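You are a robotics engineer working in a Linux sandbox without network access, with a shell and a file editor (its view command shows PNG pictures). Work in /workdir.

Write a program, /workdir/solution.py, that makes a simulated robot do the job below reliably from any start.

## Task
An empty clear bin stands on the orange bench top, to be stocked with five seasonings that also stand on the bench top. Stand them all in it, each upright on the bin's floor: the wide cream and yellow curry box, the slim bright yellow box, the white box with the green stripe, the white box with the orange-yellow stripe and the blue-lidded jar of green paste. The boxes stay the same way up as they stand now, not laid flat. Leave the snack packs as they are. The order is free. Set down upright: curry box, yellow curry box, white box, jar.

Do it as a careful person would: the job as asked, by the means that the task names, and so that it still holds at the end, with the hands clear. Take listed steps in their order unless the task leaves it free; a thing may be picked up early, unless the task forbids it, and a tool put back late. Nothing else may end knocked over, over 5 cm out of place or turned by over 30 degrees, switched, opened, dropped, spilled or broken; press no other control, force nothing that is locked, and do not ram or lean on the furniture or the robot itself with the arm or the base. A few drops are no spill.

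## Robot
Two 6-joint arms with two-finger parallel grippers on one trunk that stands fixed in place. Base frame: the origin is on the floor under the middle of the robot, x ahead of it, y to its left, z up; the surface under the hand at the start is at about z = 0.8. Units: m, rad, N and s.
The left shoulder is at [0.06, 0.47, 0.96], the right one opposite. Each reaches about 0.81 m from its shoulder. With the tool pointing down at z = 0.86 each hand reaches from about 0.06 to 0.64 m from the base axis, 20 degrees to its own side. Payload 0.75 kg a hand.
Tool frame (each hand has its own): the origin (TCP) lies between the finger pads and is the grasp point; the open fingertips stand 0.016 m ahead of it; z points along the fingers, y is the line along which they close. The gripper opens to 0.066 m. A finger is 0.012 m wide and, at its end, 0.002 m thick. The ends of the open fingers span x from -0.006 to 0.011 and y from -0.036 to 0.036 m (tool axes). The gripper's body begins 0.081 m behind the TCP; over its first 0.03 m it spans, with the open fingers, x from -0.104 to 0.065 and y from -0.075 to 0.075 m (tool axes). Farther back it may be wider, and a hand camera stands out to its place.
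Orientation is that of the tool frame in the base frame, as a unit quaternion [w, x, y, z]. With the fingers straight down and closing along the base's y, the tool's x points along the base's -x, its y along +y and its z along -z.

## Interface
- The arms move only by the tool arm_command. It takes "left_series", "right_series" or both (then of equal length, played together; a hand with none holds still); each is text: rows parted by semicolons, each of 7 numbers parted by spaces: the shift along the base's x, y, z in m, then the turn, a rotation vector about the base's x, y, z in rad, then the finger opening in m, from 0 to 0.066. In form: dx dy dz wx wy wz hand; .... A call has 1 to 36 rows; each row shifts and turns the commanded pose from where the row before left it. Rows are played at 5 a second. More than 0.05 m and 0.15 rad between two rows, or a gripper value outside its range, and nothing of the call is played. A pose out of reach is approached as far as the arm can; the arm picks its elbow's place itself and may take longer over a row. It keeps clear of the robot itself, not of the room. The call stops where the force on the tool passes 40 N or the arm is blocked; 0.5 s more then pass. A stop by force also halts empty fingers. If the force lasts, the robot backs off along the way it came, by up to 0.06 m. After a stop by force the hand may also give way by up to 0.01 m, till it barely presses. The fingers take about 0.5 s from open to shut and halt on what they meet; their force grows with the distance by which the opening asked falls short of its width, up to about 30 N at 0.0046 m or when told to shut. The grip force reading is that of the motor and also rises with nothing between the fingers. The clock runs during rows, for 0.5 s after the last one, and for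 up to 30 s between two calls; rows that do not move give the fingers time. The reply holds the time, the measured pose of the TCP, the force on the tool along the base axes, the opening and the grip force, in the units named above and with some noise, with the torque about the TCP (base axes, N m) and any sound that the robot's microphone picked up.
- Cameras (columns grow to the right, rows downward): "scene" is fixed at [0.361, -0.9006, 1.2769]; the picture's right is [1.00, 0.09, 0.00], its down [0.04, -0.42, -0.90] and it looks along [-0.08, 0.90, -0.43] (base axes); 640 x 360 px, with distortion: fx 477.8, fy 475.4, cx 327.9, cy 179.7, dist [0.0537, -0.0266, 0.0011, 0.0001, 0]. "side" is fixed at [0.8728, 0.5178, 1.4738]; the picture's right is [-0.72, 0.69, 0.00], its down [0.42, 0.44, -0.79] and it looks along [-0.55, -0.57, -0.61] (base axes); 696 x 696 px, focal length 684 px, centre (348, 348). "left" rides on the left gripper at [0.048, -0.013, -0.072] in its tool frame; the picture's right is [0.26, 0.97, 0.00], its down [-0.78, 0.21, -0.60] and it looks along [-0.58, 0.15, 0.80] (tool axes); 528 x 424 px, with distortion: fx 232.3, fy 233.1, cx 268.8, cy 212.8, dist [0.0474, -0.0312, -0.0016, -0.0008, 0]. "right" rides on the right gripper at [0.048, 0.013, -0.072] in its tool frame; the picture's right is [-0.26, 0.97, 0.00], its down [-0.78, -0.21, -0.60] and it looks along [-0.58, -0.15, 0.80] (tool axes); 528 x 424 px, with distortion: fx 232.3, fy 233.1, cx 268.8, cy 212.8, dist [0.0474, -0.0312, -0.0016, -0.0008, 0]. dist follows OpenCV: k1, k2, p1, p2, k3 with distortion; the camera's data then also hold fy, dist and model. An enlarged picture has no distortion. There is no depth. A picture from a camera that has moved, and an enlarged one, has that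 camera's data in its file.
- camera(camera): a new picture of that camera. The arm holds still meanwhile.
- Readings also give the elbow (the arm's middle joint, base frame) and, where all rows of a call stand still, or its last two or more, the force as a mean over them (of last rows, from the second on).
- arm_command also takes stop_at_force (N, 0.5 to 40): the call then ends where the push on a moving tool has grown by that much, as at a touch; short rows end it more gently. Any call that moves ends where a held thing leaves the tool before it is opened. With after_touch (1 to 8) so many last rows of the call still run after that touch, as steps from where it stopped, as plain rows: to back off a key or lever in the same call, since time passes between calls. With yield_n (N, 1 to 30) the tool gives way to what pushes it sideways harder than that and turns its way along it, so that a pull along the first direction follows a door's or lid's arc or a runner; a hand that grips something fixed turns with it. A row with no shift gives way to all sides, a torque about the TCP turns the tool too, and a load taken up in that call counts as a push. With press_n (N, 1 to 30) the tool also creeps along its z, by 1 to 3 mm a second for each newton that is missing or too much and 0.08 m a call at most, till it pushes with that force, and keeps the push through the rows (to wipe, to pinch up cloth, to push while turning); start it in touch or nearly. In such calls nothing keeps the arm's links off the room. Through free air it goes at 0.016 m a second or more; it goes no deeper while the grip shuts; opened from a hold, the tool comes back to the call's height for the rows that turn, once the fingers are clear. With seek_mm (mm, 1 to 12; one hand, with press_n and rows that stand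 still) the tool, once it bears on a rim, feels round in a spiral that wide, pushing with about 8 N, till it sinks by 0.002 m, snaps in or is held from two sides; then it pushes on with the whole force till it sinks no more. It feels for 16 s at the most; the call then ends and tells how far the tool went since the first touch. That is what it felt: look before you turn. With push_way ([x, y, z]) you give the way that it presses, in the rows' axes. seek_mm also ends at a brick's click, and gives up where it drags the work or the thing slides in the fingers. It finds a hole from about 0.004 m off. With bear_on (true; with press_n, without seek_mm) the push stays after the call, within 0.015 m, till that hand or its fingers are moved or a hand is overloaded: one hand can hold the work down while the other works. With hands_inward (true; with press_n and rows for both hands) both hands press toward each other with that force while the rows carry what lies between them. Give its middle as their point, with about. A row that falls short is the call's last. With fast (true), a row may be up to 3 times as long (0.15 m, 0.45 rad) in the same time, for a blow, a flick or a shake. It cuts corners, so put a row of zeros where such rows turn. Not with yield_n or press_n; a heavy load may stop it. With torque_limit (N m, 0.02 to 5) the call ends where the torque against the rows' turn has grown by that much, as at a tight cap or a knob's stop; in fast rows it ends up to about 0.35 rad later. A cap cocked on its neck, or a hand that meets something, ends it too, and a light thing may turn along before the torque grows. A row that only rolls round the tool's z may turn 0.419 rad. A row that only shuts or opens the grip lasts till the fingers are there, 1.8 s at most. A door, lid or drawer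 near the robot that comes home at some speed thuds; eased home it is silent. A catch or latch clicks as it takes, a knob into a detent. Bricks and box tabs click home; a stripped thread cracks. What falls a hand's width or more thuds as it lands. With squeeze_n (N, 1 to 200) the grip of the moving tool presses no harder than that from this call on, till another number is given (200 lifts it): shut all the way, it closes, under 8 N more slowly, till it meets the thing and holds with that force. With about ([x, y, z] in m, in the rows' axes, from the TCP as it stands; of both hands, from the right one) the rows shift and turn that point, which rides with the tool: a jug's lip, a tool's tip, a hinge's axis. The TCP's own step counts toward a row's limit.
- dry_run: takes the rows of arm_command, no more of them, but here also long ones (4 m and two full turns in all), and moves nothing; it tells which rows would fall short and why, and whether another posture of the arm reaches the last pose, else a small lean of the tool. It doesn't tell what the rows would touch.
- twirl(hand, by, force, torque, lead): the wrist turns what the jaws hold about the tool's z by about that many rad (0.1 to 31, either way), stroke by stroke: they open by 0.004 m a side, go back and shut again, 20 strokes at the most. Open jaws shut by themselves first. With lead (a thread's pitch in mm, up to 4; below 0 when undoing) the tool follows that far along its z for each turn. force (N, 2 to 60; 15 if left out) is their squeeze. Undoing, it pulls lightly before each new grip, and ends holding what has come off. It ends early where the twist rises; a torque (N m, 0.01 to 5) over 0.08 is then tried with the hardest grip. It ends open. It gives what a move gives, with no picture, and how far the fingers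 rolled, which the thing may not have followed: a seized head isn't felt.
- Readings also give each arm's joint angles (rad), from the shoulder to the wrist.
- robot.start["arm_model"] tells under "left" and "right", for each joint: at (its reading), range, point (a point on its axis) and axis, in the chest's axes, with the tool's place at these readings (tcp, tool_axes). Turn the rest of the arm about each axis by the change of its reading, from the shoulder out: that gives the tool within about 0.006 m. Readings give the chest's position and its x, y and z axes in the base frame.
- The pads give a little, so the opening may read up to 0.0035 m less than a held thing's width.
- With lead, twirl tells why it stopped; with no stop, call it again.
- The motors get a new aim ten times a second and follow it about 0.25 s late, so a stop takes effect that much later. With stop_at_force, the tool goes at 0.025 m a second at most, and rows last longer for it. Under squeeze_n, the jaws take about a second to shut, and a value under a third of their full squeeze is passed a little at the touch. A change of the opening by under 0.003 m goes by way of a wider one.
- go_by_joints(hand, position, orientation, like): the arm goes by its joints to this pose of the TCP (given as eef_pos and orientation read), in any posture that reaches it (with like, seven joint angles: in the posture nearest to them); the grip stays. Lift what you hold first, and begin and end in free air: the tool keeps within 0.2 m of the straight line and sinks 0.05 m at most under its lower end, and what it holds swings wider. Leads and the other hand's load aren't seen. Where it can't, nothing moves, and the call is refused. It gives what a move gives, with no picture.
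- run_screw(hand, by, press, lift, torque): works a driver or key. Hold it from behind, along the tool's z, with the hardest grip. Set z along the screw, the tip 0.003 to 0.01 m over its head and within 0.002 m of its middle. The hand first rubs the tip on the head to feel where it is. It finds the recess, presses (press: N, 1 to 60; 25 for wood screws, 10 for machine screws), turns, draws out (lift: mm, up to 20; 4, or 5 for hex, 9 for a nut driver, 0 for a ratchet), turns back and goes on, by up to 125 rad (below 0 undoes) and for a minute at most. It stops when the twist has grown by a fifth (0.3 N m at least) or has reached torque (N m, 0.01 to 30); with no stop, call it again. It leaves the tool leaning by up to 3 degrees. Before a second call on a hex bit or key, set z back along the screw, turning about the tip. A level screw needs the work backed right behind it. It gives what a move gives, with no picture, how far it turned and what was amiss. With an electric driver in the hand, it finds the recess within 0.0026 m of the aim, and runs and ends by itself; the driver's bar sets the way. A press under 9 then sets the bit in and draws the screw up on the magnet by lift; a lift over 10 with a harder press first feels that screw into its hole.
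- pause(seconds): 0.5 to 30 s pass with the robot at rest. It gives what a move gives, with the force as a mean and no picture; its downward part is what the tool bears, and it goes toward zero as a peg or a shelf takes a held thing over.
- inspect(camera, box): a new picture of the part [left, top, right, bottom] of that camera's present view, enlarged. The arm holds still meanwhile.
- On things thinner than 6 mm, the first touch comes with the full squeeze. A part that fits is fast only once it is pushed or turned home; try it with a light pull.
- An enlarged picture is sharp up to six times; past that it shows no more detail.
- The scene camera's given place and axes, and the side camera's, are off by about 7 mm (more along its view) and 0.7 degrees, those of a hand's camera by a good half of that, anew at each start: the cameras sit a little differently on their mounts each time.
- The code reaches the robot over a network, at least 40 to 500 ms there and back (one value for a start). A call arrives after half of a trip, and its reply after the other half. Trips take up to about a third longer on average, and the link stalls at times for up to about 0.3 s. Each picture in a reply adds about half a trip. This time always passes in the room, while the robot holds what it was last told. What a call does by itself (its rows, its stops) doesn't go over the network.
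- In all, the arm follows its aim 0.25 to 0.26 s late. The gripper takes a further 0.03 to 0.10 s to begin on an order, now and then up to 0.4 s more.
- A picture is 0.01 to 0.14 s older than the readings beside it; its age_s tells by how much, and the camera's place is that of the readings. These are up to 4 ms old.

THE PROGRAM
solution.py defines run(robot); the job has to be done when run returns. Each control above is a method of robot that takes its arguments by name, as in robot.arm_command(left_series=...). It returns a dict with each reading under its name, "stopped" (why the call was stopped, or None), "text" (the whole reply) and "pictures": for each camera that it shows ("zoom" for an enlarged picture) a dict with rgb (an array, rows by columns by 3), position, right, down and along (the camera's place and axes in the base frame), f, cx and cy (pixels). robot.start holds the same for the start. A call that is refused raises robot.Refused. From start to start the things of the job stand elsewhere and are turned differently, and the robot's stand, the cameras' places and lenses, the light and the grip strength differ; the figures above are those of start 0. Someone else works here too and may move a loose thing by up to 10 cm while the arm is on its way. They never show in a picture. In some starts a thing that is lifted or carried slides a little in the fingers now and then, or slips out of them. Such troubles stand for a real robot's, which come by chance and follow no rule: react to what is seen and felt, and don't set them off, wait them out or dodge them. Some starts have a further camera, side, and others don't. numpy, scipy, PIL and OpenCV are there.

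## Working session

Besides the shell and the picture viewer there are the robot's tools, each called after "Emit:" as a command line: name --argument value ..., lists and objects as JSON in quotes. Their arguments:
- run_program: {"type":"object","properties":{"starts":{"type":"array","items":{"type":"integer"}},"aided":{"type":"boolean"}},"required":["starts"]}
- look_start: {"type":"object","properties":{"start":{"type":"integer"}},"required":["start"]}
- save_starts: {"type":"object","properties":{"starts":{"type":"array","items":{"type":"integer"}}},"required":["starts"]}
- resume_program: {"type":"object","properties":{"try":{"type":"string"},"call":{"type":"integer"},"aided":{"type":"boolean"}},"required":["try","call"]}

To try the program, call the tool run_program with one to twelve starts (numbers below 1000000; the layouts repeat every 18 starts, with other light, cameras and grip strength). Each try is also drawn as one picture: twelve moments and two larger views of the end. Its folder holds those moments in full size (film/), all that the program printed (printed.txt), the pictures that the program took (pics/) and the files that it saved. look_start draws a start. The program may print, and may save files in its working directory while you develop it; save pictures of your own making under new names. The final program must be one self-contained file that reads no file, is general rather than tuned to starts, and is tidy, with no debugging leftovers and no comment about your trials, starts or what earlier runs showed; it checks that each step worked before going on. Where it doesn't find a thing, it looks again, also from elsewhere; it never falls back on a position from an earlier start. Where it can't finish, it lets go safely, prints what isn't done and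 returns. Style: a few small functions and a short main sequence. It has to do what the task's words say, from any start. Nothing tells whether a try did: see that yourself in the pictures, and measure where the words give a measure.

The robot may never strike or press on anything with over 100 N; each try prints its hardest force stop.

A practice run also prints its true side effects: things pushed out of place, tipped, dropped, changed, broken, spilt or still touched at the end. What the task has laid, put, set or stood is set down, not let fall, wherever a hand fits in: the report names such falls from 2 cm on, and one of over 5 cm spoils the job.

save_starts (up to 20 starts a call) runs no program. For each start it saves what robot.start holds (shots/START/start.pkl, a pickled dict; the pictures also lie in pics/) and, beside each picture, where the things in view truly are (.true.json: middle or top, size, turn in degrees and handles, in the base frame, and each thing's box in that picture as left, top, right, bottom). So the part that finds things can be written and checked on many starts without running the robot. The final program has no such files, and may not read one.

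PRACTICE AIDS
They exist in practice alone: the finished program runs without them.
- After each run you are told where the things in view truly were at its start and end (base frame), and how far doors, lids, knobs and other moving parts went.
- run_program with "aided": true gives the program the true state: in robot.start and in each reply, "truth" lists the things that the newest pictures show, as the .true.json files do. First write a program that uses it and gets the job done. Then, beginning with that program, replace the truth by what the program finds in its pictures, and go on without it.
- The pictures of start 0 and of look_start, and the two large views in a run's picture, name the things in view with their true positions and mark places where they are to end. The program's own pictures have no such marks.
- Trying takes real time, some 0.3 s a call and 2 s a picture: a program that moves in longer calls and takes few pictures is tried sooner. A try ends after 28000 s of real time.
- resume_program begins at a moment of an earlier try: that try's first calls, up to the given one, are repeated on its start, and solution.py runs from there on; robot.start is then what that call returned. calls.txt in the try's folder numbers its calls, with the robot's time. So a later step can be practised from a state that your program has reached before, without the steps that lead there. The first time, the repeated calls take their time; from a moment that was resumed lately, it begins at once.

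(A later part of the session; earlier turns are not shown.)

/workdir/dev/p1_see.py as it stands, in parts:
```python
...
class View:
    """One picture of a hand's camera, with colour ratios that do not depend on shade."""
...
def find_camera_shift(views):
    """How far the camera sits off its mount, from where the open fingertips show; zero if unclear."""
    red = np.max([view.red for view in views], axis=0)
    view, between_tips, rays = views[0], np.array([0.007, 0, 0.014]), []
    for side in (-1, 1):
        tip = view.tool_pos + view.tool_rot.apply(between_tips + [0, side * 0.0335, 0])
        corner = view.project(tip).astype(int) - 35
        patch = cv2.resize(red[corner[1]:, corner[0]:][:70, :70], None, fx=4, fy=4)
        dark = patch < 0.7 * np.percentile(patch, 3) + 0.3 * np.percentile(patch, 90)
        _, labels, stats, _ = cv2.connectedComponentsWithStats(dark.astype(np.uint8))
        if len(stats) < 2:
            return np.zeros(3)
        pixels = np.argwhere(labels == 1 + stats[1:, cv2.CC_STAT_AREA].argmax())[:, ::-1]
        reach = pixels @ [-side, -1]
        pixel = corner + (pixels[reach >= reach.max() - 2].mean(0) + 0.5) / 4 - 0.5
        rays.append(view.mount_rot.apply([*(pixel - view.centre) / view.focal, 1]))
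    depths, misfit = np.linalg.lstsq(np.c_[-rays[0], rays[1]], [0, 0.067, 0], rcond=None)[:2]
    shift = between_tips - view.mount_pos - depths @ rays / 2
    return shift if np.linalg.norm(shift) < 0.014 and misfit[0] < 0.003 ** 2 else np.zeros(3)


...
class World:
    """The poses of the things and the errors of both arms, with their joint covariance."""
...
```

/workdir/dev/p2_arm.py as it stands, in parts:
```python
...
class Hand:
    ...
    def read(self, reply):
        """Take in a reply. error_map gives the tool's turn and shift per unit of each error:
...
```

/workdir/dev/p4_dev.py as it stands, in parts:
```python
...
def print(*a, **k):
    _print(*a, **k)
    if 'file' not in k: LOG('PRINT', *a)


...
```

Emit:
run_program --starts '[36,37,38,39,40,41,42,43,44,45,46,47]' --aided false

```text
start 36: the program ran to its end; ended at 405 s after 226 calls; force stops 0; side effects: none; picture: runs/012_start36/film.png
truly, at the start (base frame, m): curry box middle [0.409, 0.122, 0.836], turned 121.0 degrees; empty bin top [0.367, -0.094, 0.804], turned 92.0 degrees; wasabi box middle [0.447, 0.24, 0.857], turned -39.0 degrees; five-spice box middle [0.305, -0.383, 0.835], turned -89.0 degrees; ginger powder box middle [0.541, -0.369, 0.835], turned 74.0 degrees; chive paste jar middle [0.488, 0.35, 0.861], turned -174.0 degrees; empty bin middle [0.367, -0.094, 0.85], turned 92.0 degrees; cocoa biscuit pack middle [0.699, -0.172, 0.81], turned 34.0 degrees; cocoa biscuit pack middle [0.704, 0.09, 0.81], turned -124.0 degrees; right bench drawer middle [0.42, -0.45, 0.645], slid to 0.0 (shut 0.0, open 0.38)
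truly, at the end (base frame, m): curry box middle [0.306, -0.061, 0.84], turned 92.0 degrees; empty bin top [0.367, -0.094, 0.804], turned 92.0 degrees; wasabi box middle [0.323, -0.18, 0.861], turned -177.0 degrees; five-spice box middle [0.426, -0.127, 0.839], turned -178.0 degrees; ginger powder box middle [0.391, -0.045, 0.839], turned 92.0 degrees; chive paste jar middle [0.452, -0.041, 0.865], turned -153.0 degrees
truly, parts that move: right bench drawer slides from 0 (shut) to 380 (open) mm: 0 at the start, 0 to 0 on the way, 0 at the end; left bench drawer slides from 0 (shut) to 380 (open) mm: 0 at the start, 0 to 0 on the way, 0 at the end
All five stand in the bin.

start 37: the program ran to its end; ended at 450 s after 219 calls; force stops 0; side effects: none; picture: runs/012_start37/film.png
truly, at the start (base frame, m): curry box middle [0.417, 0.144, 0.836], turned -15.0 degrees; empty bin top [0.359, -0.038, 0.804], turned 91.0 degrees; wasabi box middle [0.533, 0.28, 0.857], turned 149.0 degrees; five-spice box middle [0.349, -0.414, 0.835], turned -164.0 degrees; ginger powder box middle [0.379, -0.322, 0.835], turned 138.0 degrees; chive paste jar middle [0.436, 0.293, 0.861], turned -160.0 degrees; empty bin middle [0.359, -0.038, 0.85], turned 91.0 degrees
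truly, at the end (base frame, m): curry box middle [0.41, -0.005, 0.84], turned 0.0 degrees; empty bin top [0.359, -0.038, 0.804], turned 91.0 degrees; wasabi box middle [0.312, -0.113, 0.861], turned -179.0 degrees; five-spice box middle [0.397, -0.085, 0.839], turned -88.0 degrees; ginger powder box middle [0.296, -0.05, 0.839], turned -179.0 degrees; chive paste jar middle [0.283, 0.017, 0.865], turned 142.0 degrees
truly, parts that move: left bench drawer slides from 0 (shut) to 380 (open) mm: 0 at the start, 0 to 0 on the way, 0 at the end; right bench drawer slides from 0 (shut) to 380 (open) mm: 0 at the start, 0 to 0 on the way, 0 at the end; scan key slides from 0 (shut) to 2 (open) mm: -0 at the start, -0 to -0 on the way, -0 at the end
All five stand in the bin.

start 38: the program ran to its end; ended at 343 s after 199 calls; force stops 0; side effects: none; picture: runs/012_start38/film.png
truly, at the start (base frame, m): curry box middle [0.332, 0.323, 0.836], turned -83.0 degrees; empty bin top [0.356, -0.04, 0.804], turned -2.0 degrees; wasabi box middle [0.543, 0.152, 0.857], turned 61.0 degrees; five-spice box middle [0.363, -0.295, 0.835], turned 94.0 degrees; ginger powder box middle [0.492, -0.27, 0.835], turned -26.0 degrees; chive paste jar middle [0.459, 0.325, 0.861], turned -69.0 degrees; empty bin middle [0.356, -0.04, 0.85], turned -2.0 degrees; cocoa biscuit pack middle [0.704, 0.14, 0.81], turned -124.0 degrees; butter biscuit pack middle [0.65, 0.44, 0.81], turned -65.0 degrees; tomato rusk bag middle [0.57, 0.54, 0.823], turned -102.0 degrees; tomato rusk bag middle [0.844, 0.251, 0.93], turned -90.0 degrees
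truly, at the end (base frame, m): curry box middle [0.391, -0.005, 0.84], turned -2.0 degrees; empty bin top [0.356, -0.04, 0.804], turned -2.0 degrees; wasabi box middle [0.383, 0.048, 0.861], turned -2.0 degrees; five-spice box middle [0.304, -0.087, 0.839], turned -2.0 degrees; ginger powder box middle [0.389, -0.103, 0.839], turned 88.0 degrees; chive paste jar middle [0.298, 0.047, 0.865], turned 5.0 degrees
truly, parts that move: left bench drawer slides from 0 (shut) to 380 (open) mm: 0 at the start, 0 to 0 on the way, 0 at the end
All five stand in the bin.

start 39: the program ran to its end; ended at 353 s after 198 calls; force stops 0; side effects: none; picture: runs/012_start39/film.png
truly, at the start (base frame, m): curry box middle [0.316, 0.071, 0.836], turned -3.0 degrees; empty bin top [0.359, -0.183, 0.804], turned -6.0 degrees; wasabi box middle [0.578, 0.126, 0.857], turned -100.0 degrees; five-spice box middle [0.318, -0.429, 0.835], turned -118.0 degrees; ginger powder box middle [0.553, -0.325, 0.835], turned 66.0 degrees; chive paste jar middle [0.383, 0.218, 0.861], turned -38.0 degrees; empty bin middle [0.359, -0.183, 0.85], turned -6.0 degrees; cocoa biscuit pack middle [0.704, 0.09, 0.81], turned -124.0 degrees; left bench drawer middle [0.42, 0.23, 0.645], slid to 0.0 (shut 0.0, open 0.38)
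truly, at the end (base frame, m): curry box middle [0.387, -0.146, 0.84], turned -6.0 degrees; empty bin top [0.359, -0.183, 0.804], turned -6.0 degrees; wasabi box middle [0.378, -0.098, 0.861], turned 173.0 degrees; five-spice box middle [0.39, -0.236, 0.839], turned -96.0 degrees; ginger powder box middle [0.306, -0.225, 0.839], turned -6.0 degrees; chive paste jar middle [0.309, -0.088, 0.865], turned -88.0 degrees
truly, parts that move: left bench drawer slides from 0 (shut) to 380 (open) mm: 0 at the start, 0 to 0 on the way, 0 at the end; right bench drawer slides from 0 (shut) to 380 (open) mm: 0 at the start, 0 to 0 on the way, 0 at the end; scan key slides from 0 (shut) to 2 (open) mm: -0 at the start, -0 to -0 on the way, -0 at the end
All five stand in the bin.

start 40: the program ran to its end; ended at 436 s after 216 calls; force stops 0; side effects: none; picture: runs/012_start40/film.png
truly, at the start (base frame, m): curry box middle [0.336, 0.168, 0.836], turned 137.0 degrees; empty bin top [0.394, -0.043, 0.804], turned 83.0 degrees; wasabi box middle [0.49, 0.172, 0.857], turned -30.0 degrees; five-spice box middle [0.253, -0.367, 0.835], turned 91.0 degrees; ginger powder box middle [0.419, -0.401, 0.835], turned 120.0 degrees; chive paste jar middle [0.374, 0.417, 0.861], turned -109.0 degrees; empty bin middle [0.394, -0.043, 0.85], turned 83.0 degrees; cocoa biscuit pack middle [0.704, 0.14, 0.81], turned -124.0 degrees; cocoa biscuit pack middle [0.699, -0.122, 0.81], turned 34.0 degrees
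truly, at the end (base frame, m): curry box middle [0.351, -0.001, 0.84], turned 173.0 degrees; empty bin top [0.394, -0.043, 0.804], turned 83.0 degrees; wasabi box middle [0.357, 0.047, 0.861], turned -7.0 degrees; five-spice box middle [0.334, -0.084, 0.839], turned 83.0 degrees; ginger powder box middle [0.45, -0.084, 0.839], turned 173.0 degrees; chive paste jar middle [0.464, 0.011, 0.865], turned 170.0 degrees
truly, parts that move: right bench drawer slides from 0 (shut) to 380 (open) mm: 0 at the start, 0 to 0 on the way, 0 at the end; left bench drawer slides from 0 (shut) to 380 (open) mm: 0 at the start, 0 to 0 on the way, 0 at the end; scan key slides from 0 (shut) to 2 (open) mm: -0 at the start, -0 to -0 on the way, -0 at the end
All five stand in the bin.

start 41: the program ran to its end; ended at 418 s after 222 calls; force stops 0; side effects: none; picture: runs/012_start41/film.png
truly, at the start (base frame, m): curry box middle [0.262, 0.154, 0.836], turned 134.0 degrees; empty bin top [0.423, -0.072, 0.804], turned 87.0 degrees; wasabi box middle [0.523, 0.126, 0.857], turned -51.0 degrees; five-spice box middle [0.34, -0.419, 0.835], turned -140.0 degrees; ginger powder box middle [0.569, -0.36, 0.835], turned -104.0 degrees; chive paste jar middle [0.534, 0.317, 0.861], turned -131.0 degrees; empty bin middle [0.423, -0.072, 0.85], turned 87.0 degrees; cocoa biscuit pack middle [0.704, 0.09, 0.81], turned -124.0 degrees; cocoa biscuit pack middle [0.699, -0.172, 0.81], turned 34.0 degrees
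truly, at the end (base frame, m): curry box middle [0.364, -0.036, 0.84], turned 87.0 degrees; empty bin top [0.423, -0.072, 0.804], turned 87.0 degrees; wasabi box middle [0.413, -0.025, 0.861], turned -3.0 degrees; five-spice box middle [0.446, -0.107, 0.839], turned 177.0 degrees; ginger powder box middle [0.477, -0.026, 0.839], turned -94.0 degrees; chive paste jar middle [0.333, -0.139, 0.865], turned -118.0 degrees
truly, parts that move: left bench drawer slides from 0 (shut) to 380 (open) mm: 0 at the start, 0 to 0 on the way, 0 at the end; scan key slides from 0 (shut) to 2 (open) mm: -0 at the start, -0 to -0 on the way, -0 at the end
All five stand in the bin.

start 42: the program ran to its end; ended at 387 s after 201 calls; force stops 0; side effects: none; picture: runs/012_start42/film.png
truly, at the start (base frame, m): curry box middle [0.379, 0.174, 0.836], turned -62.0 degrees; empty bin top [0.439, -0.108, 0.804], turned -1.0 degrees; wasabi box middle [0.48, 0.2, 0.857], turned -104.0 degrees; five-spice box middle [0.284, -0.391, 0.835], turned 14.0 degrees; ginger powder box middle [0.414, -0.346, 0.835], turned -57.0 degrees; chive paste jar middle [0.389, 0.38, 0.861], turned 106.0 degrees; empty bin middle [0.439, -0.108, 0.85], turned -1.0 degrees; cocoa biscuit pack middle [0.704, 0.14, 0.81], turned -124.0 degrees
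truly, at the end (base frame, m): curry box middle [0.393, -0.047, 0.84], turned -90.0 degrees; empty bin top [0.439, -0.108, 0.804], turned -1.0 degrees; wasabi box middle [0.453, -0.02, 0.861], turned -91.0 degrees; five-spice box middle [0.473, -0.079, 0.839], turned -2.0 degrees; ginger powder box middle [0.451, -0.169, 0.839], turned 89.0 degrees; chive paste jar middle [0.378, -0.158, 0.865], turned 29.0 degrees
truly, parts that move: left bench drawer slides from 0 (shut) to 380 (open) mm: 0 at the start, 0 to 0 on the way, 0 at the end; right bench drawer slides from 0 (shut) to 380 (open) mm: 0 at the start, 0 to 0 on the way, 0 at the end; scan key slides from 0 (shut) to 2 (open) mm: -0 at the start, -0 to -0 on the way, -0 at the end
All five stand in the bin.

start 43: the program ran to its end; ended at 369 s after 214 calls; force stops 0; side effects: none; picture: runs/012_start43/film.png
truly, at the start (base frame, m): curry box middle [0.334, 0.299, 0.836], turned 87.0 degrees; empty bin top [0.344, -0.007, 0.804], turned 95.0 degrees; wasabi box middle [0.522, 0.24, 0.857], turned 66.0 degrees; five-spice box middle [0.268, -0.359, 0.835], turned -71.0 degrees; ginger powder box middle [0.415, -0.389, 0.835], turned -158.0 degrees; chive paste jar middle [0.485, 0.322, 0.861], turned 153.0 degrees; empty bin middle [0.344, -0.007, 0.85], turned 95.0 degrees; left bench drawer middle [0.42, 0.33, 0.645], slid to 0.0 (shut 0.0, open 0.38)
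truly, at the end (base frame, m): curry box middle [0.38, 0.031, 0.84], turned -175.0 degrees; empty bin top [0.344, -0.007, 0.804], turned 95.0 degrees; wasabi box middle [0.3, -0.084, 0.861], turned -85.0 degrees; five-spice box middle [0.398, -0.052, 0.839], turned -86.0 degrees; ginger powder box middle [0.282, -0.023, 0.839], turned -175.0 degrees; chive paste jar middle [0.265, 0.048, 0.865], turned 97.0 degrees
truly, parts that move: left bench drawer slides from 0 (shut) to 380 (open) mm: 0 at the start, 0 to 0 on the way, 0 at the end; right bench drawer slides from 0 (shut) to 380 (open) mm: 0 at the start, 0 to 0 on the way, 0 at the end; scan key slides from 0 (shut) to 2 (open) mm: -0 at the start, -0 to -0 on the way, -0 at the end
All five stand in the bin.

start 44: the program ran to its end; ended at 346 s after 215 calls; force stops 0; side effects: none; picture: runs/012_start44/film.png
truly, at the start (base frame, m): curry box middle [0.485, 0.125, 0.836], turned -70.0 degrees; empty bin top [0.386, -0.112, 0.804], turned 4.0 degrees; wasabi box middle [0.588, 0.172, 0.857], turned -91.0 degrees; five-spice box middle [0.366, -0.477, 0.835], turned -145.0 degrees; ginger powder box middle [0.538, -0.329, 0.835], turned 31.0 degrees; chive paste jar middle [0.444, 0.322, 0.861], turned 107.0 degrees; empty bin middle [0.386, -0.112, 0.85], turned 4.0 degrees; tomato rusk bag middle [0.62, 0.49, 0.823], turned -102.0 degrees
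truly, at the end (base frame, m): curry box middle [0.336, -0.053, 0.84], turned -86.0 degrees; empty bin top [0.386, -0.112, 0.804], turned 4.0 degrees; wasabi box middle [0.417, -0.037, 0.861], turned -176.0 degrees; five-spice box middle [0.421, -0.079, 0.839], turned -176.0 degrees; ginger powder box middle [0.416, -0.171, 0.839], turned 94.0 degrees; chive paste jar middle [0.33, -0.163, 0.865], turned -9.0 degrees
truly, parts that move: left bench drawer slides from 0 (shut) to 380 (open) mm: 0 at the start, 0 to 0 on the way, 0 at the end; right bench drawer slides from 0 (shut) to 380 (open) mm: 0 at the start, 0 to 0 on the way, 0 at the end; scan key slides from 0 (shut) to 2 (open) mm: -0 at the start, -0 to -0 on the way, -0 at the end
All five stand in the bin.

start 45: the program ran to its end; ended at 363 s after 227 calls; force stops 0; side effects: none; picture: runs/012_start45/film.png
truly, at the start (base frame, m): curry box middle [0.327, 0.33, 0.836], turned -134.0 degrees; empty bin top [0.404, 0.001, 0.804], turned -96.0 degrees; wasabi box middle [0.507, 0.188, 0.857], turned -124.0 degrees; five-spice box middle [0.306, -0.387, 0.835], turned 55.0 degrees; ginger powder box middle [0.503, -0.358, 0.835], turned -165.0 degrees; chive paste jar middle [0.524, 0.32, 0.861], turned -87.0 degrees; empty bin middle [0.404, 0.001, 0.85], turned -96.0 degrees; cocoa biscuit pack middle [0.749, -0.122, 0.81], turned 34.0 degrees; left bench drawer middle [0.47, 0.28, 0.645], slid to 0.0 (shut 0.0, open 0.38)
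truly, at the end (base frame, m): curry box middle [0.366, 0.047, 0.84], turned 174.0 degrees; empty bin top [0.404, 0.001, 0.804], turned -96.0 degrees; wasabi box middle [0.327, -0.024, 0.861], turned -96.0 degrees; five-spice box middle [0.374, -0.046, 0.839], turned 83.0 degrees; ginger powder box middle [0.459, -0.04, 0.839], turned 174.0 degrees; chive paste jar middle [0.48, 0.04, 0.865], turned -32.0 degrees
truly, parts that move: left bench drawer slides from 0 (shut) to 380 (open) mm: 0 at the start, 0 to 0 on the way, 0 at the end; right bench drawer slides from 0 (shut) to 380 (open) mm: 0 at the start, 0 to 0 on the way, 0 at the end; scan key slides from 0 (shut) to 2 (open) mm: -0 at the start, -0 to -0 on the way, -0 at the end
Step given up: the jar is not where it was
All five stand in the bin.

start 46: the program ran to its end; ended at 426 s after 235 calls; force stops 0; side effects: none; picture: runs/012_start46/film.png
truly, at the start (base frame, m): curry box middle [0.262, 0.233, 0.836], turned 122.0 degrees; empty bin top [0.365, -0.042, 0.804], turned 176.0 degrees; wasabi box middle [0.363, 0.263, 0.857], turned -138.0 degrees; five-spice box middle [0.282, -0.345, 0.835], turned -139.0 degrees; ginger powder box middle [0.372, -0.29, 0.835], turned 88.0 degrees; chive paste jar middle [0.516, 0.248, 0.861], turned 128.0 degrees; empty bin middle [0.365, -0.042, 0.85], turned 176.0 degrees; left bench drawer middle [0.42, 0.28, 0.645], slid to 0.0 (shut 0.0, open 0.38); cocoa biscuit pack middle [0.704, 0.14, 0.81], turned -124.0 degrees; cocoa biscuit pack middle [0.699, -0.122, 0.81], turned 34.0 degrees
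truly, at the end (base frame, m): curry box middle [0.332, -0.003, 0.84], turned 86.0 degrees; empty bin top [0.365, -0.042, 0.804], turned 176.0 degrees; wasabi box middle [0.408, 0.042, 0.861], turned 86.0 degrees; five-spice box middle [0.394, -0.107, 0.839], turned -94.0 degrees; ginger powder box middle [0.412, -0.021, 0.839], turned 176.0 degrees; chive paste jar middle [0.298, -0.111, 0.865], turned 140.0 degrees
truly, parts that move: left bench drawer slides from 0 (shut) to 380 (open) mm: 0 at the start, 0 to 0 on the way, 0 at the end; right bench drawer slides from 0 (shut) to 380 (open) mm: 0 at the start, 0 to 0 on the way, 0 at the end
Step given up: the jar is not where it was
All five stand in the bin.

start 47: the program ran to its end; ended at 348 s after 192 calls; force stops 0; side effects: none; picture: runs/012_start47/film.png
truly, at the start (base frame, m): curry box middle [0.335, 0.203, 0.836], turned -28.0 degrees; empty bin top [0.455, -0.047, 0.804], turned 78.0 degrees; wasabi box middle [0.45, 0.297, 0.857], turned 164.0 degrees; five-spice box middle [0.349, -0.253, 0.835], turned -175.0 degrees; ginger powder box middle [0.358, -0.395, 0.835], turned 73.0 degrees; chive paste jar middle [0.539, 0.263, 0.861], turned -154.0 degrees; empty bin middle [0.455, -0.047, 0.85], turned 78.0 degrees; cocoa biscuit pack middle [0.699, -0.122, 0.81], turned 34.0 degrees; left bench drawer middle [0.42, 0.28, 0.645], slid to 0.0 (shut 0.0, open 0.38)
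truly, at the end (base frame, m): curry box middle [0.415, -0.002, 0.84], turned -12.0 degrees; empty bin top [0.455, -0.047, 0.804], turned 78.0 degrees; wasabi box middle [0.4, 0.052, 0.861], turned 78.0 degrees; five-spice box middle [0.48, -0.1, 0.839], turned -102.0 degrees; ginger powder box middle [0.395, -0.083, 0.839], turned 78.0 degrees; chive paste jar middle [0.526, -0.001, 0.865], turned -150.0 degrees
truly, parts that move: left bench drawer slides from 0 (shut) to 380 (open) mm: 0 at the start, 0 to 0 on the way, 0 at the end; right bench drawer slides from 0 (shut) to 380 (open) mm: 0 at the start, 0 to 0 on the way, 0 at the end
All five stand in the bin.
```

View /workdir/runs/012_start41/film.png

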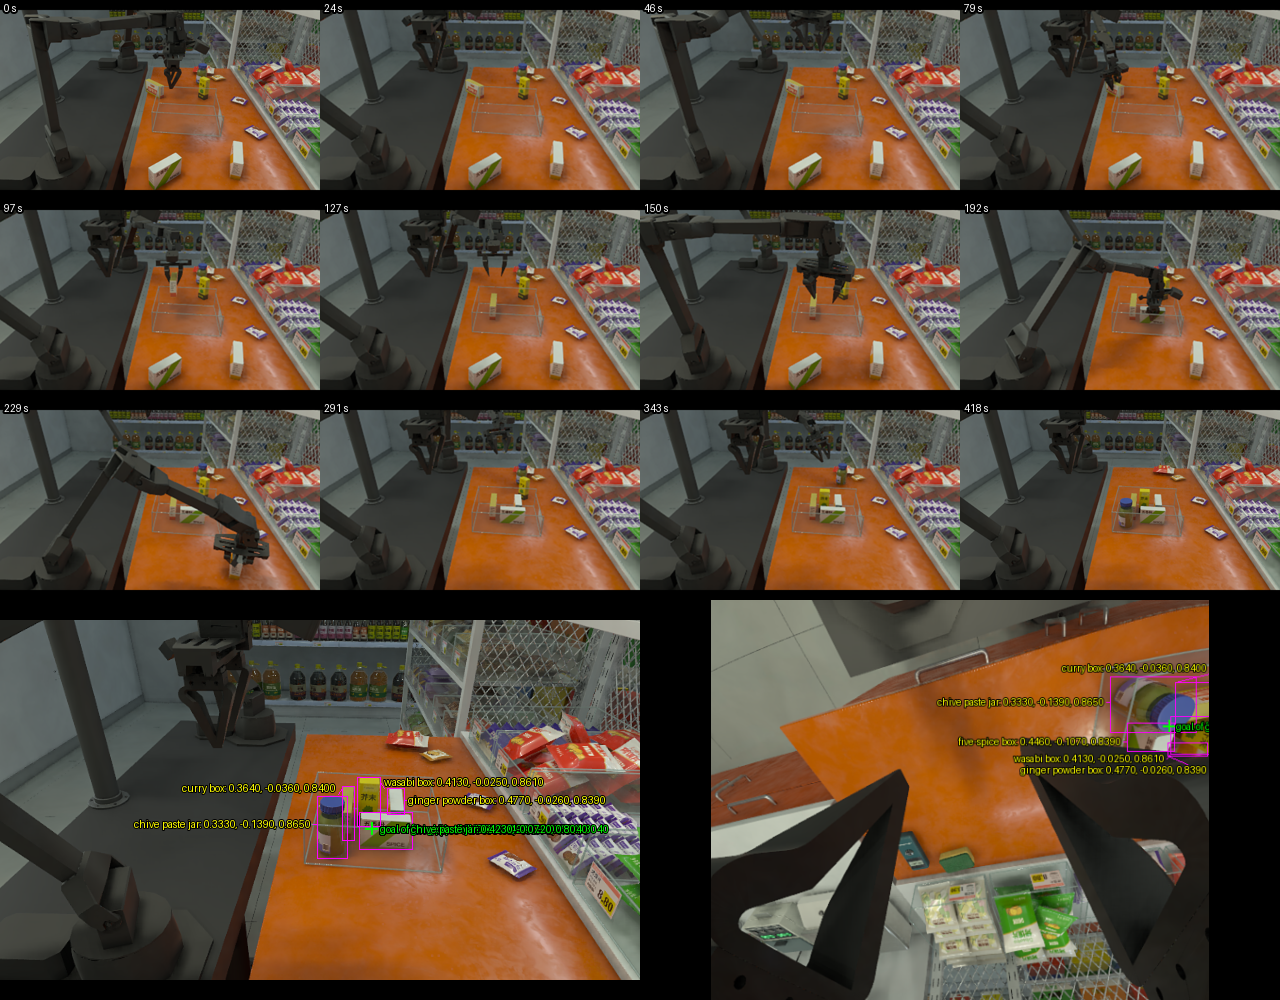

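```bash
cd /workdir; cat dev/events.py; ls runs/012_start41 runs/012_start41/film; for s in 36 37 38 39 40 41 42 43 44 45 46 47; do echo "== $s"; grep -h "^shift\|let_go\|PRINT\|confirm" runs/012_start$s/log.txt | tr '\n' ';' | sed 's/== //g; s/  */ /g' ; echo; done
```

```text
"""Lists moves of things that are not in a hand, and slides of those that are."""
import sys,pickle,numpy as np
from scipy.spatial.transform import Rotation as Rot
for d in sys.argv[1:]:
    st,C=pickle.load(open(f'runs/{d}/log.pkl','rb'));T={};out=[];R=st
    for i,(n,k,r) in enumerate([('',{},st)]+C):
        prev=R
        if 'left_eef_pos' in r: R=r
        for t in r.get('truth') or []:
            if 'centre' not in t or t['name'][:4] not in('curr','wasa','five','ging','chiv','empt'): continue
            c=np.array(t['centre']);nm=t['name'][:2]
            held=[h for h in('left','right') for q in(R,prev) if np.linalg.norm(c-q[h+'_eef_pos'])<.075 and q[h+'_grasp_force']>10 and q[h+'_finger_gap']>.015]
            if nm in T and not held and (np.abs(T[nm][1]-c).max()>.0025 or t['tilt']>2>=T[nm][2]):
                out.append('%s#%d-%d%s%s dist%d'%(nm,T[nm][0],i,((c-T[nm][1])*1e3).round().astype(int).tolist(),' T%d'%t['tilt'] if t['tilt']>1 else '',1e3*min(np.linalg.norm(c-R[h+'_eef_pos']) for h in('left','right'))))
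            T[nm]=(i,c,t['tilt'])
    print(d,' '.join(out).replace(', ',','))
runs/012_start41:
calls.txt
film
film.png
log.pkl
log.txt
pics
printed.txt
solution.py

runs/012_start41/film:
00_0s.png
01_24s.png
02_46s.png
03_79s.png
04_97s.png
05_127s.png
06_150s.png
07_192s.png
08_229s.png
09_291s.png
10_343s.png
11_418s.png
== 36
shift [-3.9 3.9 3.6];shift [-1.6 -1.6 6.4];let_go cu[309,-64,-88] res [ 0.9 -1.5 -1.2];confirm bi;let_go fi[435,-132,1] res [-0.1 -0.9 -0.2];confirm cu;let_go se[396,-46,91] res [ 0.4 1. -1.1];confirm fi;confirm bi;let_go sl[324,-172,-178] res [ 0.8 -0.9 16.9];confirm cu;confirm bi;let_go ja[459,-47,-43] res [ 0.5 -0.3 -0.3];confirm cu;PRINT All five stand in the bin.;
== 37
shift [ 6.3 -3.3 -7.3];shift [-1.6 -0. -0.4];let_go cu[413,-4,0] res [ 0.6 -0.4 -0.8];confirm bi;let_go fi[403,-83,91] res [ 1.1 1. 13.8];let_go se[302,-52,1] res [ 0.2 0.6 -0.8];confirm bi;let_go sl[314,-111,-178] res [ 0.3 -0.4 3.2];confirm bi;let_go ja[286,18,-88] res [ 0.8 -1.1 -0.3];PRINT All five stand in the bin.;
== 38
shift [-3.8 4.3 -1.9];shift [-1.1 1.2 1.5];let_go cu[402,-1,-1] res [ 0.7 0. -1.5];confirm bi;let_go fi[398,-101,88] res [-0.2 0. -1.6];confirm se;let_go se[315,-86,-1] res [ 0.3 0.8 -0.9];confirm cu;confirm bi;let_go sl[390,49,178] res [ 0.2 -0.2 -0.6];let_go ja[307,50,43] res [-0.5 -0.8 -0.3];confirm se;PRINT All five stand in the bin.;
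== 39
shift [-1.5 0.9 -2.1];shift [-1.9 0.8 7.5];let_go cu[390,-147,-4] res [ 1.3 1.1 -1.4];let_go fi[392,-237,84] res [ 0.5 0.6 -2.6];let_go se[307,-228,-5] res [0.1 0.7 0.2];confirm bi;let_go sl[379,-100,174] res [-0.9 -1.5 -1.7];let_go ja[312,-91,-50] res [ 0.9 -0.4 -0.5];confirm cu;PRINT All five stand in the bin.;
== 40
shift [ 3.2 2.7 -4.8];shift [-5.1 2.6 -1.9];let_go cu[350,0,-7] res [ 0.7 -0.5 -1.3];confirm bi;let_go fi[340,-80,82] res [-0.1 1.4 -0.5];let_go se[455,-85,-7] res [ 1.5 -0.3 -1.1];confirm cu;confirm fi;let_go sl[358,48,172] res [ 0.5 -0.6 -1.3];let_go ja[466,11,-51] res [-0.2 0.3 -1.4];confirm cu;PRINT All five stand in the bin.;
== 41
shift [ 4.7 2.4 -3.5];shift [-3.7 3.4 2.1];let_go cu[366,-34,-92] res [ 0.3 -1.1 -1.5];confirm bi;let_go fi[450,-107,-3] res [ 0.7 -0.2 0.3];confirm cu;let_go se[482,-23,86] res [ 1.9 1.6 -0.9];confirm bi;confirm bi;let_go sl[418,-22,-2] res [ 1.1 -0.5 0.3];let_go ja[338,-140,-47] res [ 1.7 -0.9 0.3];confirm bi;PRINT All five stand in the bin.;
== 42
shift [-3.2 0.8 1. ];shift [ 0.4 -3.3 -0.4];let_go cu[394,-49,-90] res [ 0.3 -1.5 -2.9];confirm bi;let_go fi[479,-83,-1] res [ 0.3 -0.4 -0.2];confirm cu;let_go se[452,-170,88] res [ 0.7 0.3 -1.4];confirm bi;let_go sl[456,-22,-90] res [ 0.8 -0.5 -0.1];let_go ja[382,-157,-46] res [ 0.5 -0.9 -2.9];confirm bi;PRINT All five stand in the bin.;
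== 43
shift [ 2.7 -0.3 -6.7];shift [ 0.8 -3.4 3.4];let_go cu[380,29,4] res [ 1. 0.2 -2.2];confirm bi;let_go fi[398,-54,93] res [0.3 0.4 0.8];let_go se[284,-26,4] res [-0.1 0.3 1.6];confirm bi;confirm bi;let_go sl[299,-87,-85] res [ 0. -1.1 0.6];confirm cu;confirm bi;confirm bi;let_go ja[265,44,-85] res [0.5 0.4 0.2];confirm bi;PRINT All five stand in the bin.;
== 44
shift [ 2.5 -2. -11.9];shift [ 1.2 7.4 -2.1];let_go cu[336,-59,-86] res [ 0.4 -2. -2.6];confirm bi;let_go fi[423,-85,3] res [ 0.4 0.5 -1. ];confirm cu;let_go se[417,-175,93] res [ 1.2 0.7 -1.6];confirm cu;confirm bi;let_go sl[420,-40,-176] res [ 1.3 -1.6 4.6];let_go ja[331,-168,-86] res [-1. -0.8 -3.5];confirm cu;PRINT All five stand in the bin.;
== 45
shift [ 1.2 -1.6 -4.6];shift [-0.7 2.3 -2.5];let_go cu[369,38,-7] res [ 0.1 -0.3 -0.7];confirm bi;let_go fi[384,-49,82] res [ 0.9 0.1 -1.9];confirm bi;let_go se[472,-47,-6] res [ 0.7 1.4 -0.8];confirm cu;let_go sl[336,-31,-96] res [ 1.5 0.3 -0.1];PRINT Step given up: the jar is not where it was;confirm cu;confirm ja;let_go ja[493,35,-6] res [ 1. 0.5 -2.2];confirm cu;confirm sl;PRINT All five stand in the bin.;
== 46
shift [ 5.1 0.7 -2.1];shift [-2.6 -1.1 0.8];let_go cu[334,-5,-94] res [ 1. -0.6 1.3];confirm bi;let_go fi[417,-24,-4] res [ 1. 0.2 27.4];confirm cu;let_go se[397,-109,85] res [0.6 1. 6.2];confirm bi;let_go sl[409,38,-94] res [ 0.8 -1.1 -0.8];PRINT Step given up: the jar is not where it was;confirm cu;confirm bi;let_go ja[300,-116,-49] res [ 1.1 -0.5 -0.5];confirm bi;PRINT All five stand in the bin.;
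== 47
shift [-0.9 2.2 2.8];shift [ 3.3 -1.8 -4.1];let_go cu[415,1,-11] res [ 0.4 0.3 -1. ];confirm bi;let_go fi[399,-80,78] res [ 0.2 0.4 -0.9];confirm se;let_go se[485,-98,78] res [0.1 0.4 0.4];confirm bi;let_go sl[401,52,-102] res [-0.5 -0.6 5.9];let_go ja[532,0,-55] res [-0. -2. -0.3];confirm cu;PRINT All five stand in the bin.;
```

```bash
cd /workdir; grep -h "^shift" runs/01[012]_*/log.txt | python3 -c "
import sys,numpy as np
L=[l.split('shift')[1].strip() for l in sys.stdin]
print(sum('None' in l for l in L),len(L))
A=np.array([[float(v) for v in l.strip('[]').split()] for l in L if 'None' not in l])
print(A.mean(0),A.std(0),np.sort(np.linalg.norm(A,axis=1)).round(1))
"; grep -l "^shift None" runs/*/log.txt; cat dev/replay.py; cat dev/slides.py; cat dev/tips.py | head -40
```

```text
1 72
[-0.18732394  0.66901408 -1.16901408] [3.39024822 2.59759323 4.1170409 ] [ 0.4  0.9  1.4  1.6  2.2  2.5  2.7  2.7  2.9  2.9  3.   3.2  3.3  3.3
  3.4  3.5  3.6  3.7  3.7  3.7  4.   4.   4.2  4.3  4.4  4.5  4.8  4.8
  4.9  5.   5.2  5.4  5.5  5.6  5.6  5.7  5.7  5.7  6.   6.   6.   6.2
  6.3  6.3  6.4  6.4  6.6  6.6  6.7  6.8  6.8  6.9  6.9  7.   7.2  7.2
  7.3  7.6  7.8  7.8  7.8  7.9  7.9  8.2  8.3  8.7  8.8  9.6 10.2 12.3
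 13.3]
runs/011_start31/log.txt
"""Replays the pictures of a logged run through the present perception code."""
import os;os.environ['OMP_NUM_THREADS']=os.environ['OPENBLAS_NUM_THREADS']='1'
import sys;sys.path[:0]=['/workdir','/workdir/dev']
import pickle,re,types,copy,numpy as np,cv2
import solution as S
from mont import *
cv2.setNumThreads(1)
def replay(d,hook=None,upto=10**9,pre=None):
    st,C=pickle.load(open(f'/workdir/runs/{d}/log.pkl','rb'));txt=open(f'/workdir/runs/{d}/log.txt').read()
    W=S.World(types.SimpleNamespace(start=st));H={h.name:h for h in W.hands};S.SPY[0]=types.SimpleNamespace(calls=[]);S.TRUTH.clear()
    for h,m in zip(W.hands,re.findall(r'shift (.*)',txt)):
        if m!='None': h.camera_shift=np.array(m.strip('[]').split(),float)/1e3
    done=0;plan=None
    def advance(n):
        nonlocal done
        for nm,k,r in C[done:n]:
            S.TRUTH.update({t['name']:t for t in r.get('truth') or [] if 'centre' in t})
            if nm=='arm_command': H['left' if 'left_series' in k else 'right'].read(r)
        done=max(done,n)
    last=0
    for l in txt.split('\n'):
        if m:=re.match(r'  #(\d+)',l): last=int(m[1])
        elif m:=re.match(r'plan (..) (.) l(-?\d+) d(\d+) b(\d+) t(\d+)',l): plan=m
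        elif l.strip()=='== set_down' and not any(h.held for h in W.hands):
            advance(last);h=H['left' if plan[2]=='l' else 'right'];h.held=[t for t in W.goods if t.name[:2]==plan[1]][0]
            h.grip=S.Grip(np.radians(int(plan[3])),int(plan[4])/1e3,int(plan[5])/1e3,np.radians(int(plan[6])));h.carry_along()
        elif l.startswith('== let_go') or 'slipped' in l:
            try: advance(last)
            except S.Interrupted: pass
            for h in W.hands:
                if t:=h.held:
                    h.held=None;W.put(t,*t.pos[:2],t.yaw)
                    if 'slipped' in l: t.pos=None
        if l.startswith('PRINT Step given up') and not d.startswith('008'): W.doubt()
        if m:=re.match(r'see #(\d+)',l):
            n=int(m[1])
            if n>upto: break
            if C[n-1][1]['camera']=='scene': continue
            advance(n);cam=C[n-1][1]['camera'];pic=C[n-1][2]['pictures'][cam];v=S.View(H[cam],pic);v.n=n
            if pre: pre(W,v)
            seen=W.observe(v)
            if hook: hook(W,v,seen)
    return W
if __name__=='__main__':
    d=sys.argv[1];ns=[int(a) for a in sys.argv[2:]];ims=[]
    def hook(W,v,seen):
        if not ns or v.n in ns: print(v.n,v.hand.name[0],' '.join(S.err(t) for t in seen))
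        if v.n in ns: ims.append(overlay(v.pic,v,seen,1,424))
    def pre(W,v):
        S.DBG=(lambda *a:print('   ',*a) if a[5]>.45 else None) if v.n in ns else (lambda *a:None)
        if v.n in ns:
            v.others=[t for t in W.goods if t.pos is not None]
            print('  ev',*['%s%s'%(t.name[:2],np.round(W.try_out(v,t,(8,5,3,2)),2)) for t in W.standing()])
    replay(d,hook,max(ns) if ns else 10**9,pre)
    if ims: montage(ims,'/workdir/dev/m.png',3,1,ns)
"""Lists how the held thing moved in the tool's frame, and how high it was when let go."""
import sys,re,glob
for d in sys.argv[1:]:
    L=open(f'runs/{d}/log.txt').read().split('\n');out=[];last=None;n=0;g='';res=[]
    for l in L:
        if m:=re.match(r'plan (..) (.) (l-?\d+ d\d+ b\d+)',l): g=m[3].replace(' ','')
        if m:=re.match(r'  #(\d+) .* d\[(.*?)\] .*gap([\d.]+)',l): n,dz,gap=m[1],m[2].split(',')[2].strip(),m[3]
        if l.strip()=='== take': last=None;k=0
        if m:=re.match(r' +in hand (..)\((-?\d+),(-?\d+),(-?\d+)',l):
            z=int(m[4]);k+=1
            if last is not None and z-last>2: out.append(f'{m[1]}#{n}/{k}:{z-last}mm({g})')
            last=z
        if m:=re.match(r'== let_go (..)\((-?\d+),(-?\d+),(-?\d+).*res \[(.*)\]',l): res.append('%s%d'%(m[1],float(m[5].split()[2])-int(m[4])))
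    print(d[4:],' '.join(out),'| gap at let go',' '.join(res))
import sys;sys.path.insert(0,'dev')
import pickle,numpy as np,cv2
from calib import *
np.set_printoptions(precision=1,suppress=True,linewidth=200)
def tips(ims,thr=.45):
    b=np.max([cv2.GaussianBlur(i,(0,0),.6)[...,0] for i in ims],0)
    out=[]
    for (x0,x1),d in(((120,250),(1,-1)),((280,410),(-1,-1))):
        sub=cv2.resize(b[110:240,x0:x1],None,fx=4,fy=4,interpolation=cv2.INTER_LINEAR)
        m=(sub<85).astype(np.uint8);m=cv2.morphologyEx(m,cv2.MORPH_OPEN,np.ones((5,5)))
        n,lab,st,_=cv2.connectedComponentsWithStats(m);k=1+st[1:,4].argmax()
        v,u=np.nonzero(lab==k);s=u*d[0]+v*d[1];i=s>=s.max()-2
        out.append([(u[i].mean()+.5)/4-.5+x0,(v[i].mean()+.5)/4-.5+110])
    return np.array(out)
for h in('left','right'):
    T=[]
    for s in range(36):
        p=pickle.load(open(f'shots/{s}/start.pkl','rb'))['pictures'][h]
        T.append(tips([undist(p)[0]]).ravel())
    T=np.array(T);print(h,'median',np.median(T,0),'mean',T.mean(0),'sd',T.std(0))
    for s in(0,1,4,10):
        L=[l for l in pickle.load(open(f'runs/004_start{s}/log.pkl','rb')) if l['hand']==h and l['r'][h+'_finger_gap']>.06]
        t=tips([undist(l['pic'])[0] for l in L[:4]]);l=L[0]
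        R=Rot.from_quat(l['r'][h+'_orientation'],scalar_first=True);v=V(l)
        A=R.inv().apply(v.A);o=R.inv().apply(v.o-v.tcp)
        rays=np.c_[(t-v.K[:2,2])/np.diag(v.K)[:2],[1,1]]@A
        k=np.linalg.lstsq(np.c_[-rays[0],rays[1]],[0,.067,0],rcond=None)[0]
        pts=o+rays*k[:,None]
        print(s,t.ravel(),T[s],'tips in tool mm',pts.ravel()*1000,'mid',pts.mean(0)*1000)
print(A.round(3),o.round(4))
# colours
from collections import defaultdict
D=defaultdict(list)
for s in(0,1,4,10):
    L=pickle.load(open(f'runs/004_start{s}/log.pkl','rb'));C=pickle.load(open(f'dev/calib{s}.pkl','rb'))
    for l,c in zip(L,C):
        v=V(l)
        for t in l['truth']:
            if t['name'].split()[-1] in('box','jar'):
                u=v.proj(np.array([[*t['centre'][:2],t['foot_top_z'][1]]]),c[0])[0].round().astype(int)
```

```bash
cd /workdir; cat > dev/shifts.py <<'E'
import os;os.environ['OMP_NUM_THREADS']=os.environ['OPENBLAS_NUM_THREADS']='1'
import sys;sys.path[:0]=['/workdir','/workdir/dev']
import pickle,re,types,numpy as np,cv2,inspect,glob
src=open('/workdir/dev/p1_see.py').read()+open('/workdir/dev/p2_arm.py').read()
src=src.replace("return shift if np.linalg.norm(shift) < 0.014 and misfit[0] < 0.003 ** 2 else np.zeros(3)","return shift,misfit[0]**.5,red")
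src=re.sub(r"return shift if np.linalg.norm.*","return shift,misfit[0]**.5,red",src)
exec(src)
for d in sys.argv[1:]:
    st,C=pickle.load(open(f'{d}/log.pkl','rb'));W=World(types.SimpleNamespace(start=st));H={h.name:h for h in W.hands};V={'left':[],'right':[]}
    for nm,k,r in C:
        if nm=='arm_command': H['left' if 'left_series' in k else 'right'].read(r)
        elif k['camera'] in V and len(V[k['camera']])<5: V[k['camera']].append(View(H[k['camera']],r['pictures'][k['camera']]))
        if len(V['right'])==5: break
    out=[]
    for h in V:
        s,m,red=find_camera_shift(V[h]);out.append('%s %s n%.1f m%.2f'%(h[0],(s*1e3).round(1),np.linalg.norm(s)*1e3,m*1e3))
        if np.linalg.norm(s)>.0115: cv2.imwrite(f'/workdir/dev/sh_{d.split("start")[1]}{h[0]}.png',cv2.resize(red[100:260,130:410],None,fx=2,fy=2))
    print(d,*out,flush=True)
E
python3 dev/shifts.py runs/01[012]_*; ls dev/sh_*
```

```text
runs/010_start12 l [ 0.5 -0.6  5.1] n5.1 m0.17 r [-0.1  3.   1.9] n3.5 m0.53
runs/010_start14 l [ 2.2 -5.8 -4.8] n7.8 m0.87 r [ 4.5  0.5 -3.2] n5.5 m0.50
runs/010_start16 l [ 5.9 -1.5 -2.3] n6.5 m0.57 r [-5.2 -1.7 -4.2] n6.9 m0.26
runs/010_start18 l [ 1.8 -0.  -0.3] n1.9 m0.31 r [-1.4  2.1  4.1] n4.8 m0.06
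runs/010_start19 l [-1.1 -0.7 -2.4] n2.8 m0.40 r [3.1 0.6 0.4] n3.2 m0.50
runs/010_start20 l [ 0.   1.7 -1.3] n2.1 m0.09 r [1.  1.  4.5] n4.8 m0.60
runs/010_start22 l [-2.1  0.7 -4.7] n5.2 m0.75 r [-0.4  4.2 -0.6] n4.3 m0.11
runs/010_start23 l [ 1.6 -2.2 -8.8] n9.2 m0.53 r [-0.7  1.8  1.7] n2.6 m0.04
runs/010_start3 l [10.3 -4.6 -7.1] n13.3 m0.23 r [1.  1.9 3.2] n3.8 m1.22
runs/010_start6 l [-4.9 -0.3 -0.7] n5.0 m0.22 r [-2.7 -3.1  1.5] n4.4 m0.42
runs/010_start8 l [-0.9  1.3  1.9] n2.4 m0.55 r [ 3.   5.6 -2. ] n6.7 m0.13
runs/010_start9 l [ 7.  -3.9 -6.1] n10.1 m0.84 r [ 4.9  4.6 -1.4] n6.8 m0.54
runs/011_start24 l [ 4.2 -0.2 -7.4] n8.5 m0.68 r [-3.6  1.2 -4.4] n5.8 m0.22
runs/011_start25 l [ 2.7  1.5 -7.5] n8.1 m0.27 r [-7.6  3.1  5. ] n9.6 m0.33
runs/011_start26 l [ 4.8  3.3 -5.3] n7.9 m0.19 r [-2.3  1.3 -0.9] n2.8 m0.30
runs/011_start27 l [2.8 1.6 2.3] n4.0 m1.12 r [-6.8 -3.   1.6] n7.6 m0.54
runs/011_start28 l [-3.5  3.4 -4.6] n6.7 m1.22 r [-0.8 -0.5  0.3] n1.0 m0.04
runs/011_start29 l [ 3.7 -0.5  0.2] n3.8 m1.31 r [ 1.1 -0.6  0.3] n1.3 m0.50
runs/011_start30 l [-3.3  1.   6.7] n7.5 m0.05 r [-3.1 -1.7 -4.8] n6.0 m0.75
runs/011_start31 l [-2.4  0.7  3.8] n4.6 m1.07 r [-9.2 -3.8 11.2] n15.0 m0.58
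runs/011_start32 l [-5.4  0.4  5.7] n7.9 m0.05 r [ 1.8  2.1 -5.8] n6.4 m0.78
runs/011_start33 l [ 4.7  2.3 -4.1] n6.6 m1.53 r [ 0.7 -0.7  2.8] n2.9 m0.08
runs/011_start34 l [ 3.8  0.7 -8. ] n8.9 m0.38 r [ 1.8  6.6 -4.7] n8.3 m0.23
runs/011_start35 l [ 6.8 -3.6 -3.2] n8.3 m0.65 r [-0.9  5.4 -1.7] n5.7 m0.08
runs/012_start36 l [-3.9  3.9  3.6] n6.5 m0.42 r [-1.6 -1.6  6.4] n6.8 m0.45
runs/012_start37 l [ 6.3 -3.3 -7.3] n10.2 m0.02 r [-1.6 -0.  -0.4] n1.7 m0.71
runs/012_start38 l [-3.8  4.3 -1.9] n6.1 m0.11 r [-1.1  1.2  1.5] n2.2 m0.15
runs/012_start39 l [-1.5  0.9 -2.1] n2.7 m0.25 r [-1.9  0.8  7.5] n7.8 m0.47
runs/012_start40 l [ 3.2  2.7 -4.8] n6.4 m0.11 r [-5.1  2.6 -1.9] n6.0 m0.51
runs/012_start41 l [ 4.7  2.4 -3.5] n6.3 m0.39 r [-3.7  3.4  2.1] n5.4 m0.68
runs/012_start42 l [-3.2  0.8  1. ] n3.4 m0.45 r [ 0.4 -3.3 -0.4] n3.3 m0.55
runs/012_start43 l [ 2.7 -0.3 -6.7] n7.2 m0.42 r [ 0.8 -3.4  3.4] n4.9 m0.54
runs/012_start44 l [  2.5  -2.  -11.9] n12.3 m0.48 r [ 1.2  7.4 -2.1] n7.8 m0.26
runs/012_start45 l [ 1.2 -1.6 -4.6] n5.0 m0.19 r [-0.7  2.3 -2.5] n3.5 m0.14
runs/012_start46 l [ 5.1  0.7 -2.1] n5.5 m0.01 r [-2.6 -1.1  0.8] n3.0 m0.45
runs/012_start47 l [-0.9  2.2  2.8] n3.7 m0.31 r [ 3.3 -1.8 -4.1] n5.5 m0.49
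dev/sh_31r.png
dev/sh_3l.png
dev/sh_44l.png[ WARN:0@4.471] global loadsave.cpp:1063 imwrite_ Unsupported depth image for selected encoder is fallbacked to CV_8U.
```

```bash
cd /workdir; python3 -c "
import cv2,numpy as np
cv2.imwrite('dev/m.png',np.hstack([cv2.imread('dev/sh_%s.png'%k) for k in('31r','3l','44l')]))"; grep "^see.* r:" runs/011_start31/log.txt | head -30; grep "in hand f\|in hand se" runs/011_start31/log.txt | awk 'NR%6==1' | head -12
```

```text
see #15 r: fi(-18,7,0,2) se(-24,14,0,2)
see #17 r: se(-10,2,0,1)
see #19 r: se(2,-1,0,0) sl(1,1,0,1) bi(1,-2,0,0)
see #64 r: cu(-18,-1,1,0) se(3,-2,0,0) sl(3,1,0,2) ja(0,2,0) bi(2,-3,0,0)
see #68 r: cu(-7,2,1,0) fi(-1,-1,1,0) se(1,2,0,0) sl(1,5,0,2) ja(-2,6,0)
see #72 r: cu(-6,2,1,0) fi(-1,-2,1,0) se(1,2,0,0)
see #94 r: cu(-4,1,0,0) fi(-3,0,1,0) sl(0,5,0,2) ja(-2,6,0)
see #98 r: fi(-3,1,1,0) se(-2,2,0,-1)
see #100 r: cu(-3,2,0,0) fi(-2,2,1,0) se(-2,1,0,-1) sl(1,5,0,3) ja(-2,5,0) bi(-2,1,0,0)
see #105 r: se(-2,1,0,-1) sl(0,5,0,2)
see #109 r: se(-3,1,0,0)
see #129 r: cu(-3,4,0,0) fi(-3,3,1,1) se(-4,3,0,0) bi(-2,2,0,0)
see #175 r: cu(-3,1,0,0) fi(-2,1,0,1) se(-3,0,0,1) sl(-3,0,1,0) ja(-5,3,0) bi(-2,0,0,0)
      in hand fi(2,-3,1,1)
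      in hand fi(5,-1,-2,1)
      in hand fi(5,-3,-3,1)
      in hand se(-1,2,-1,1 T2)
      in hand se(-4,1,-2,1)
```

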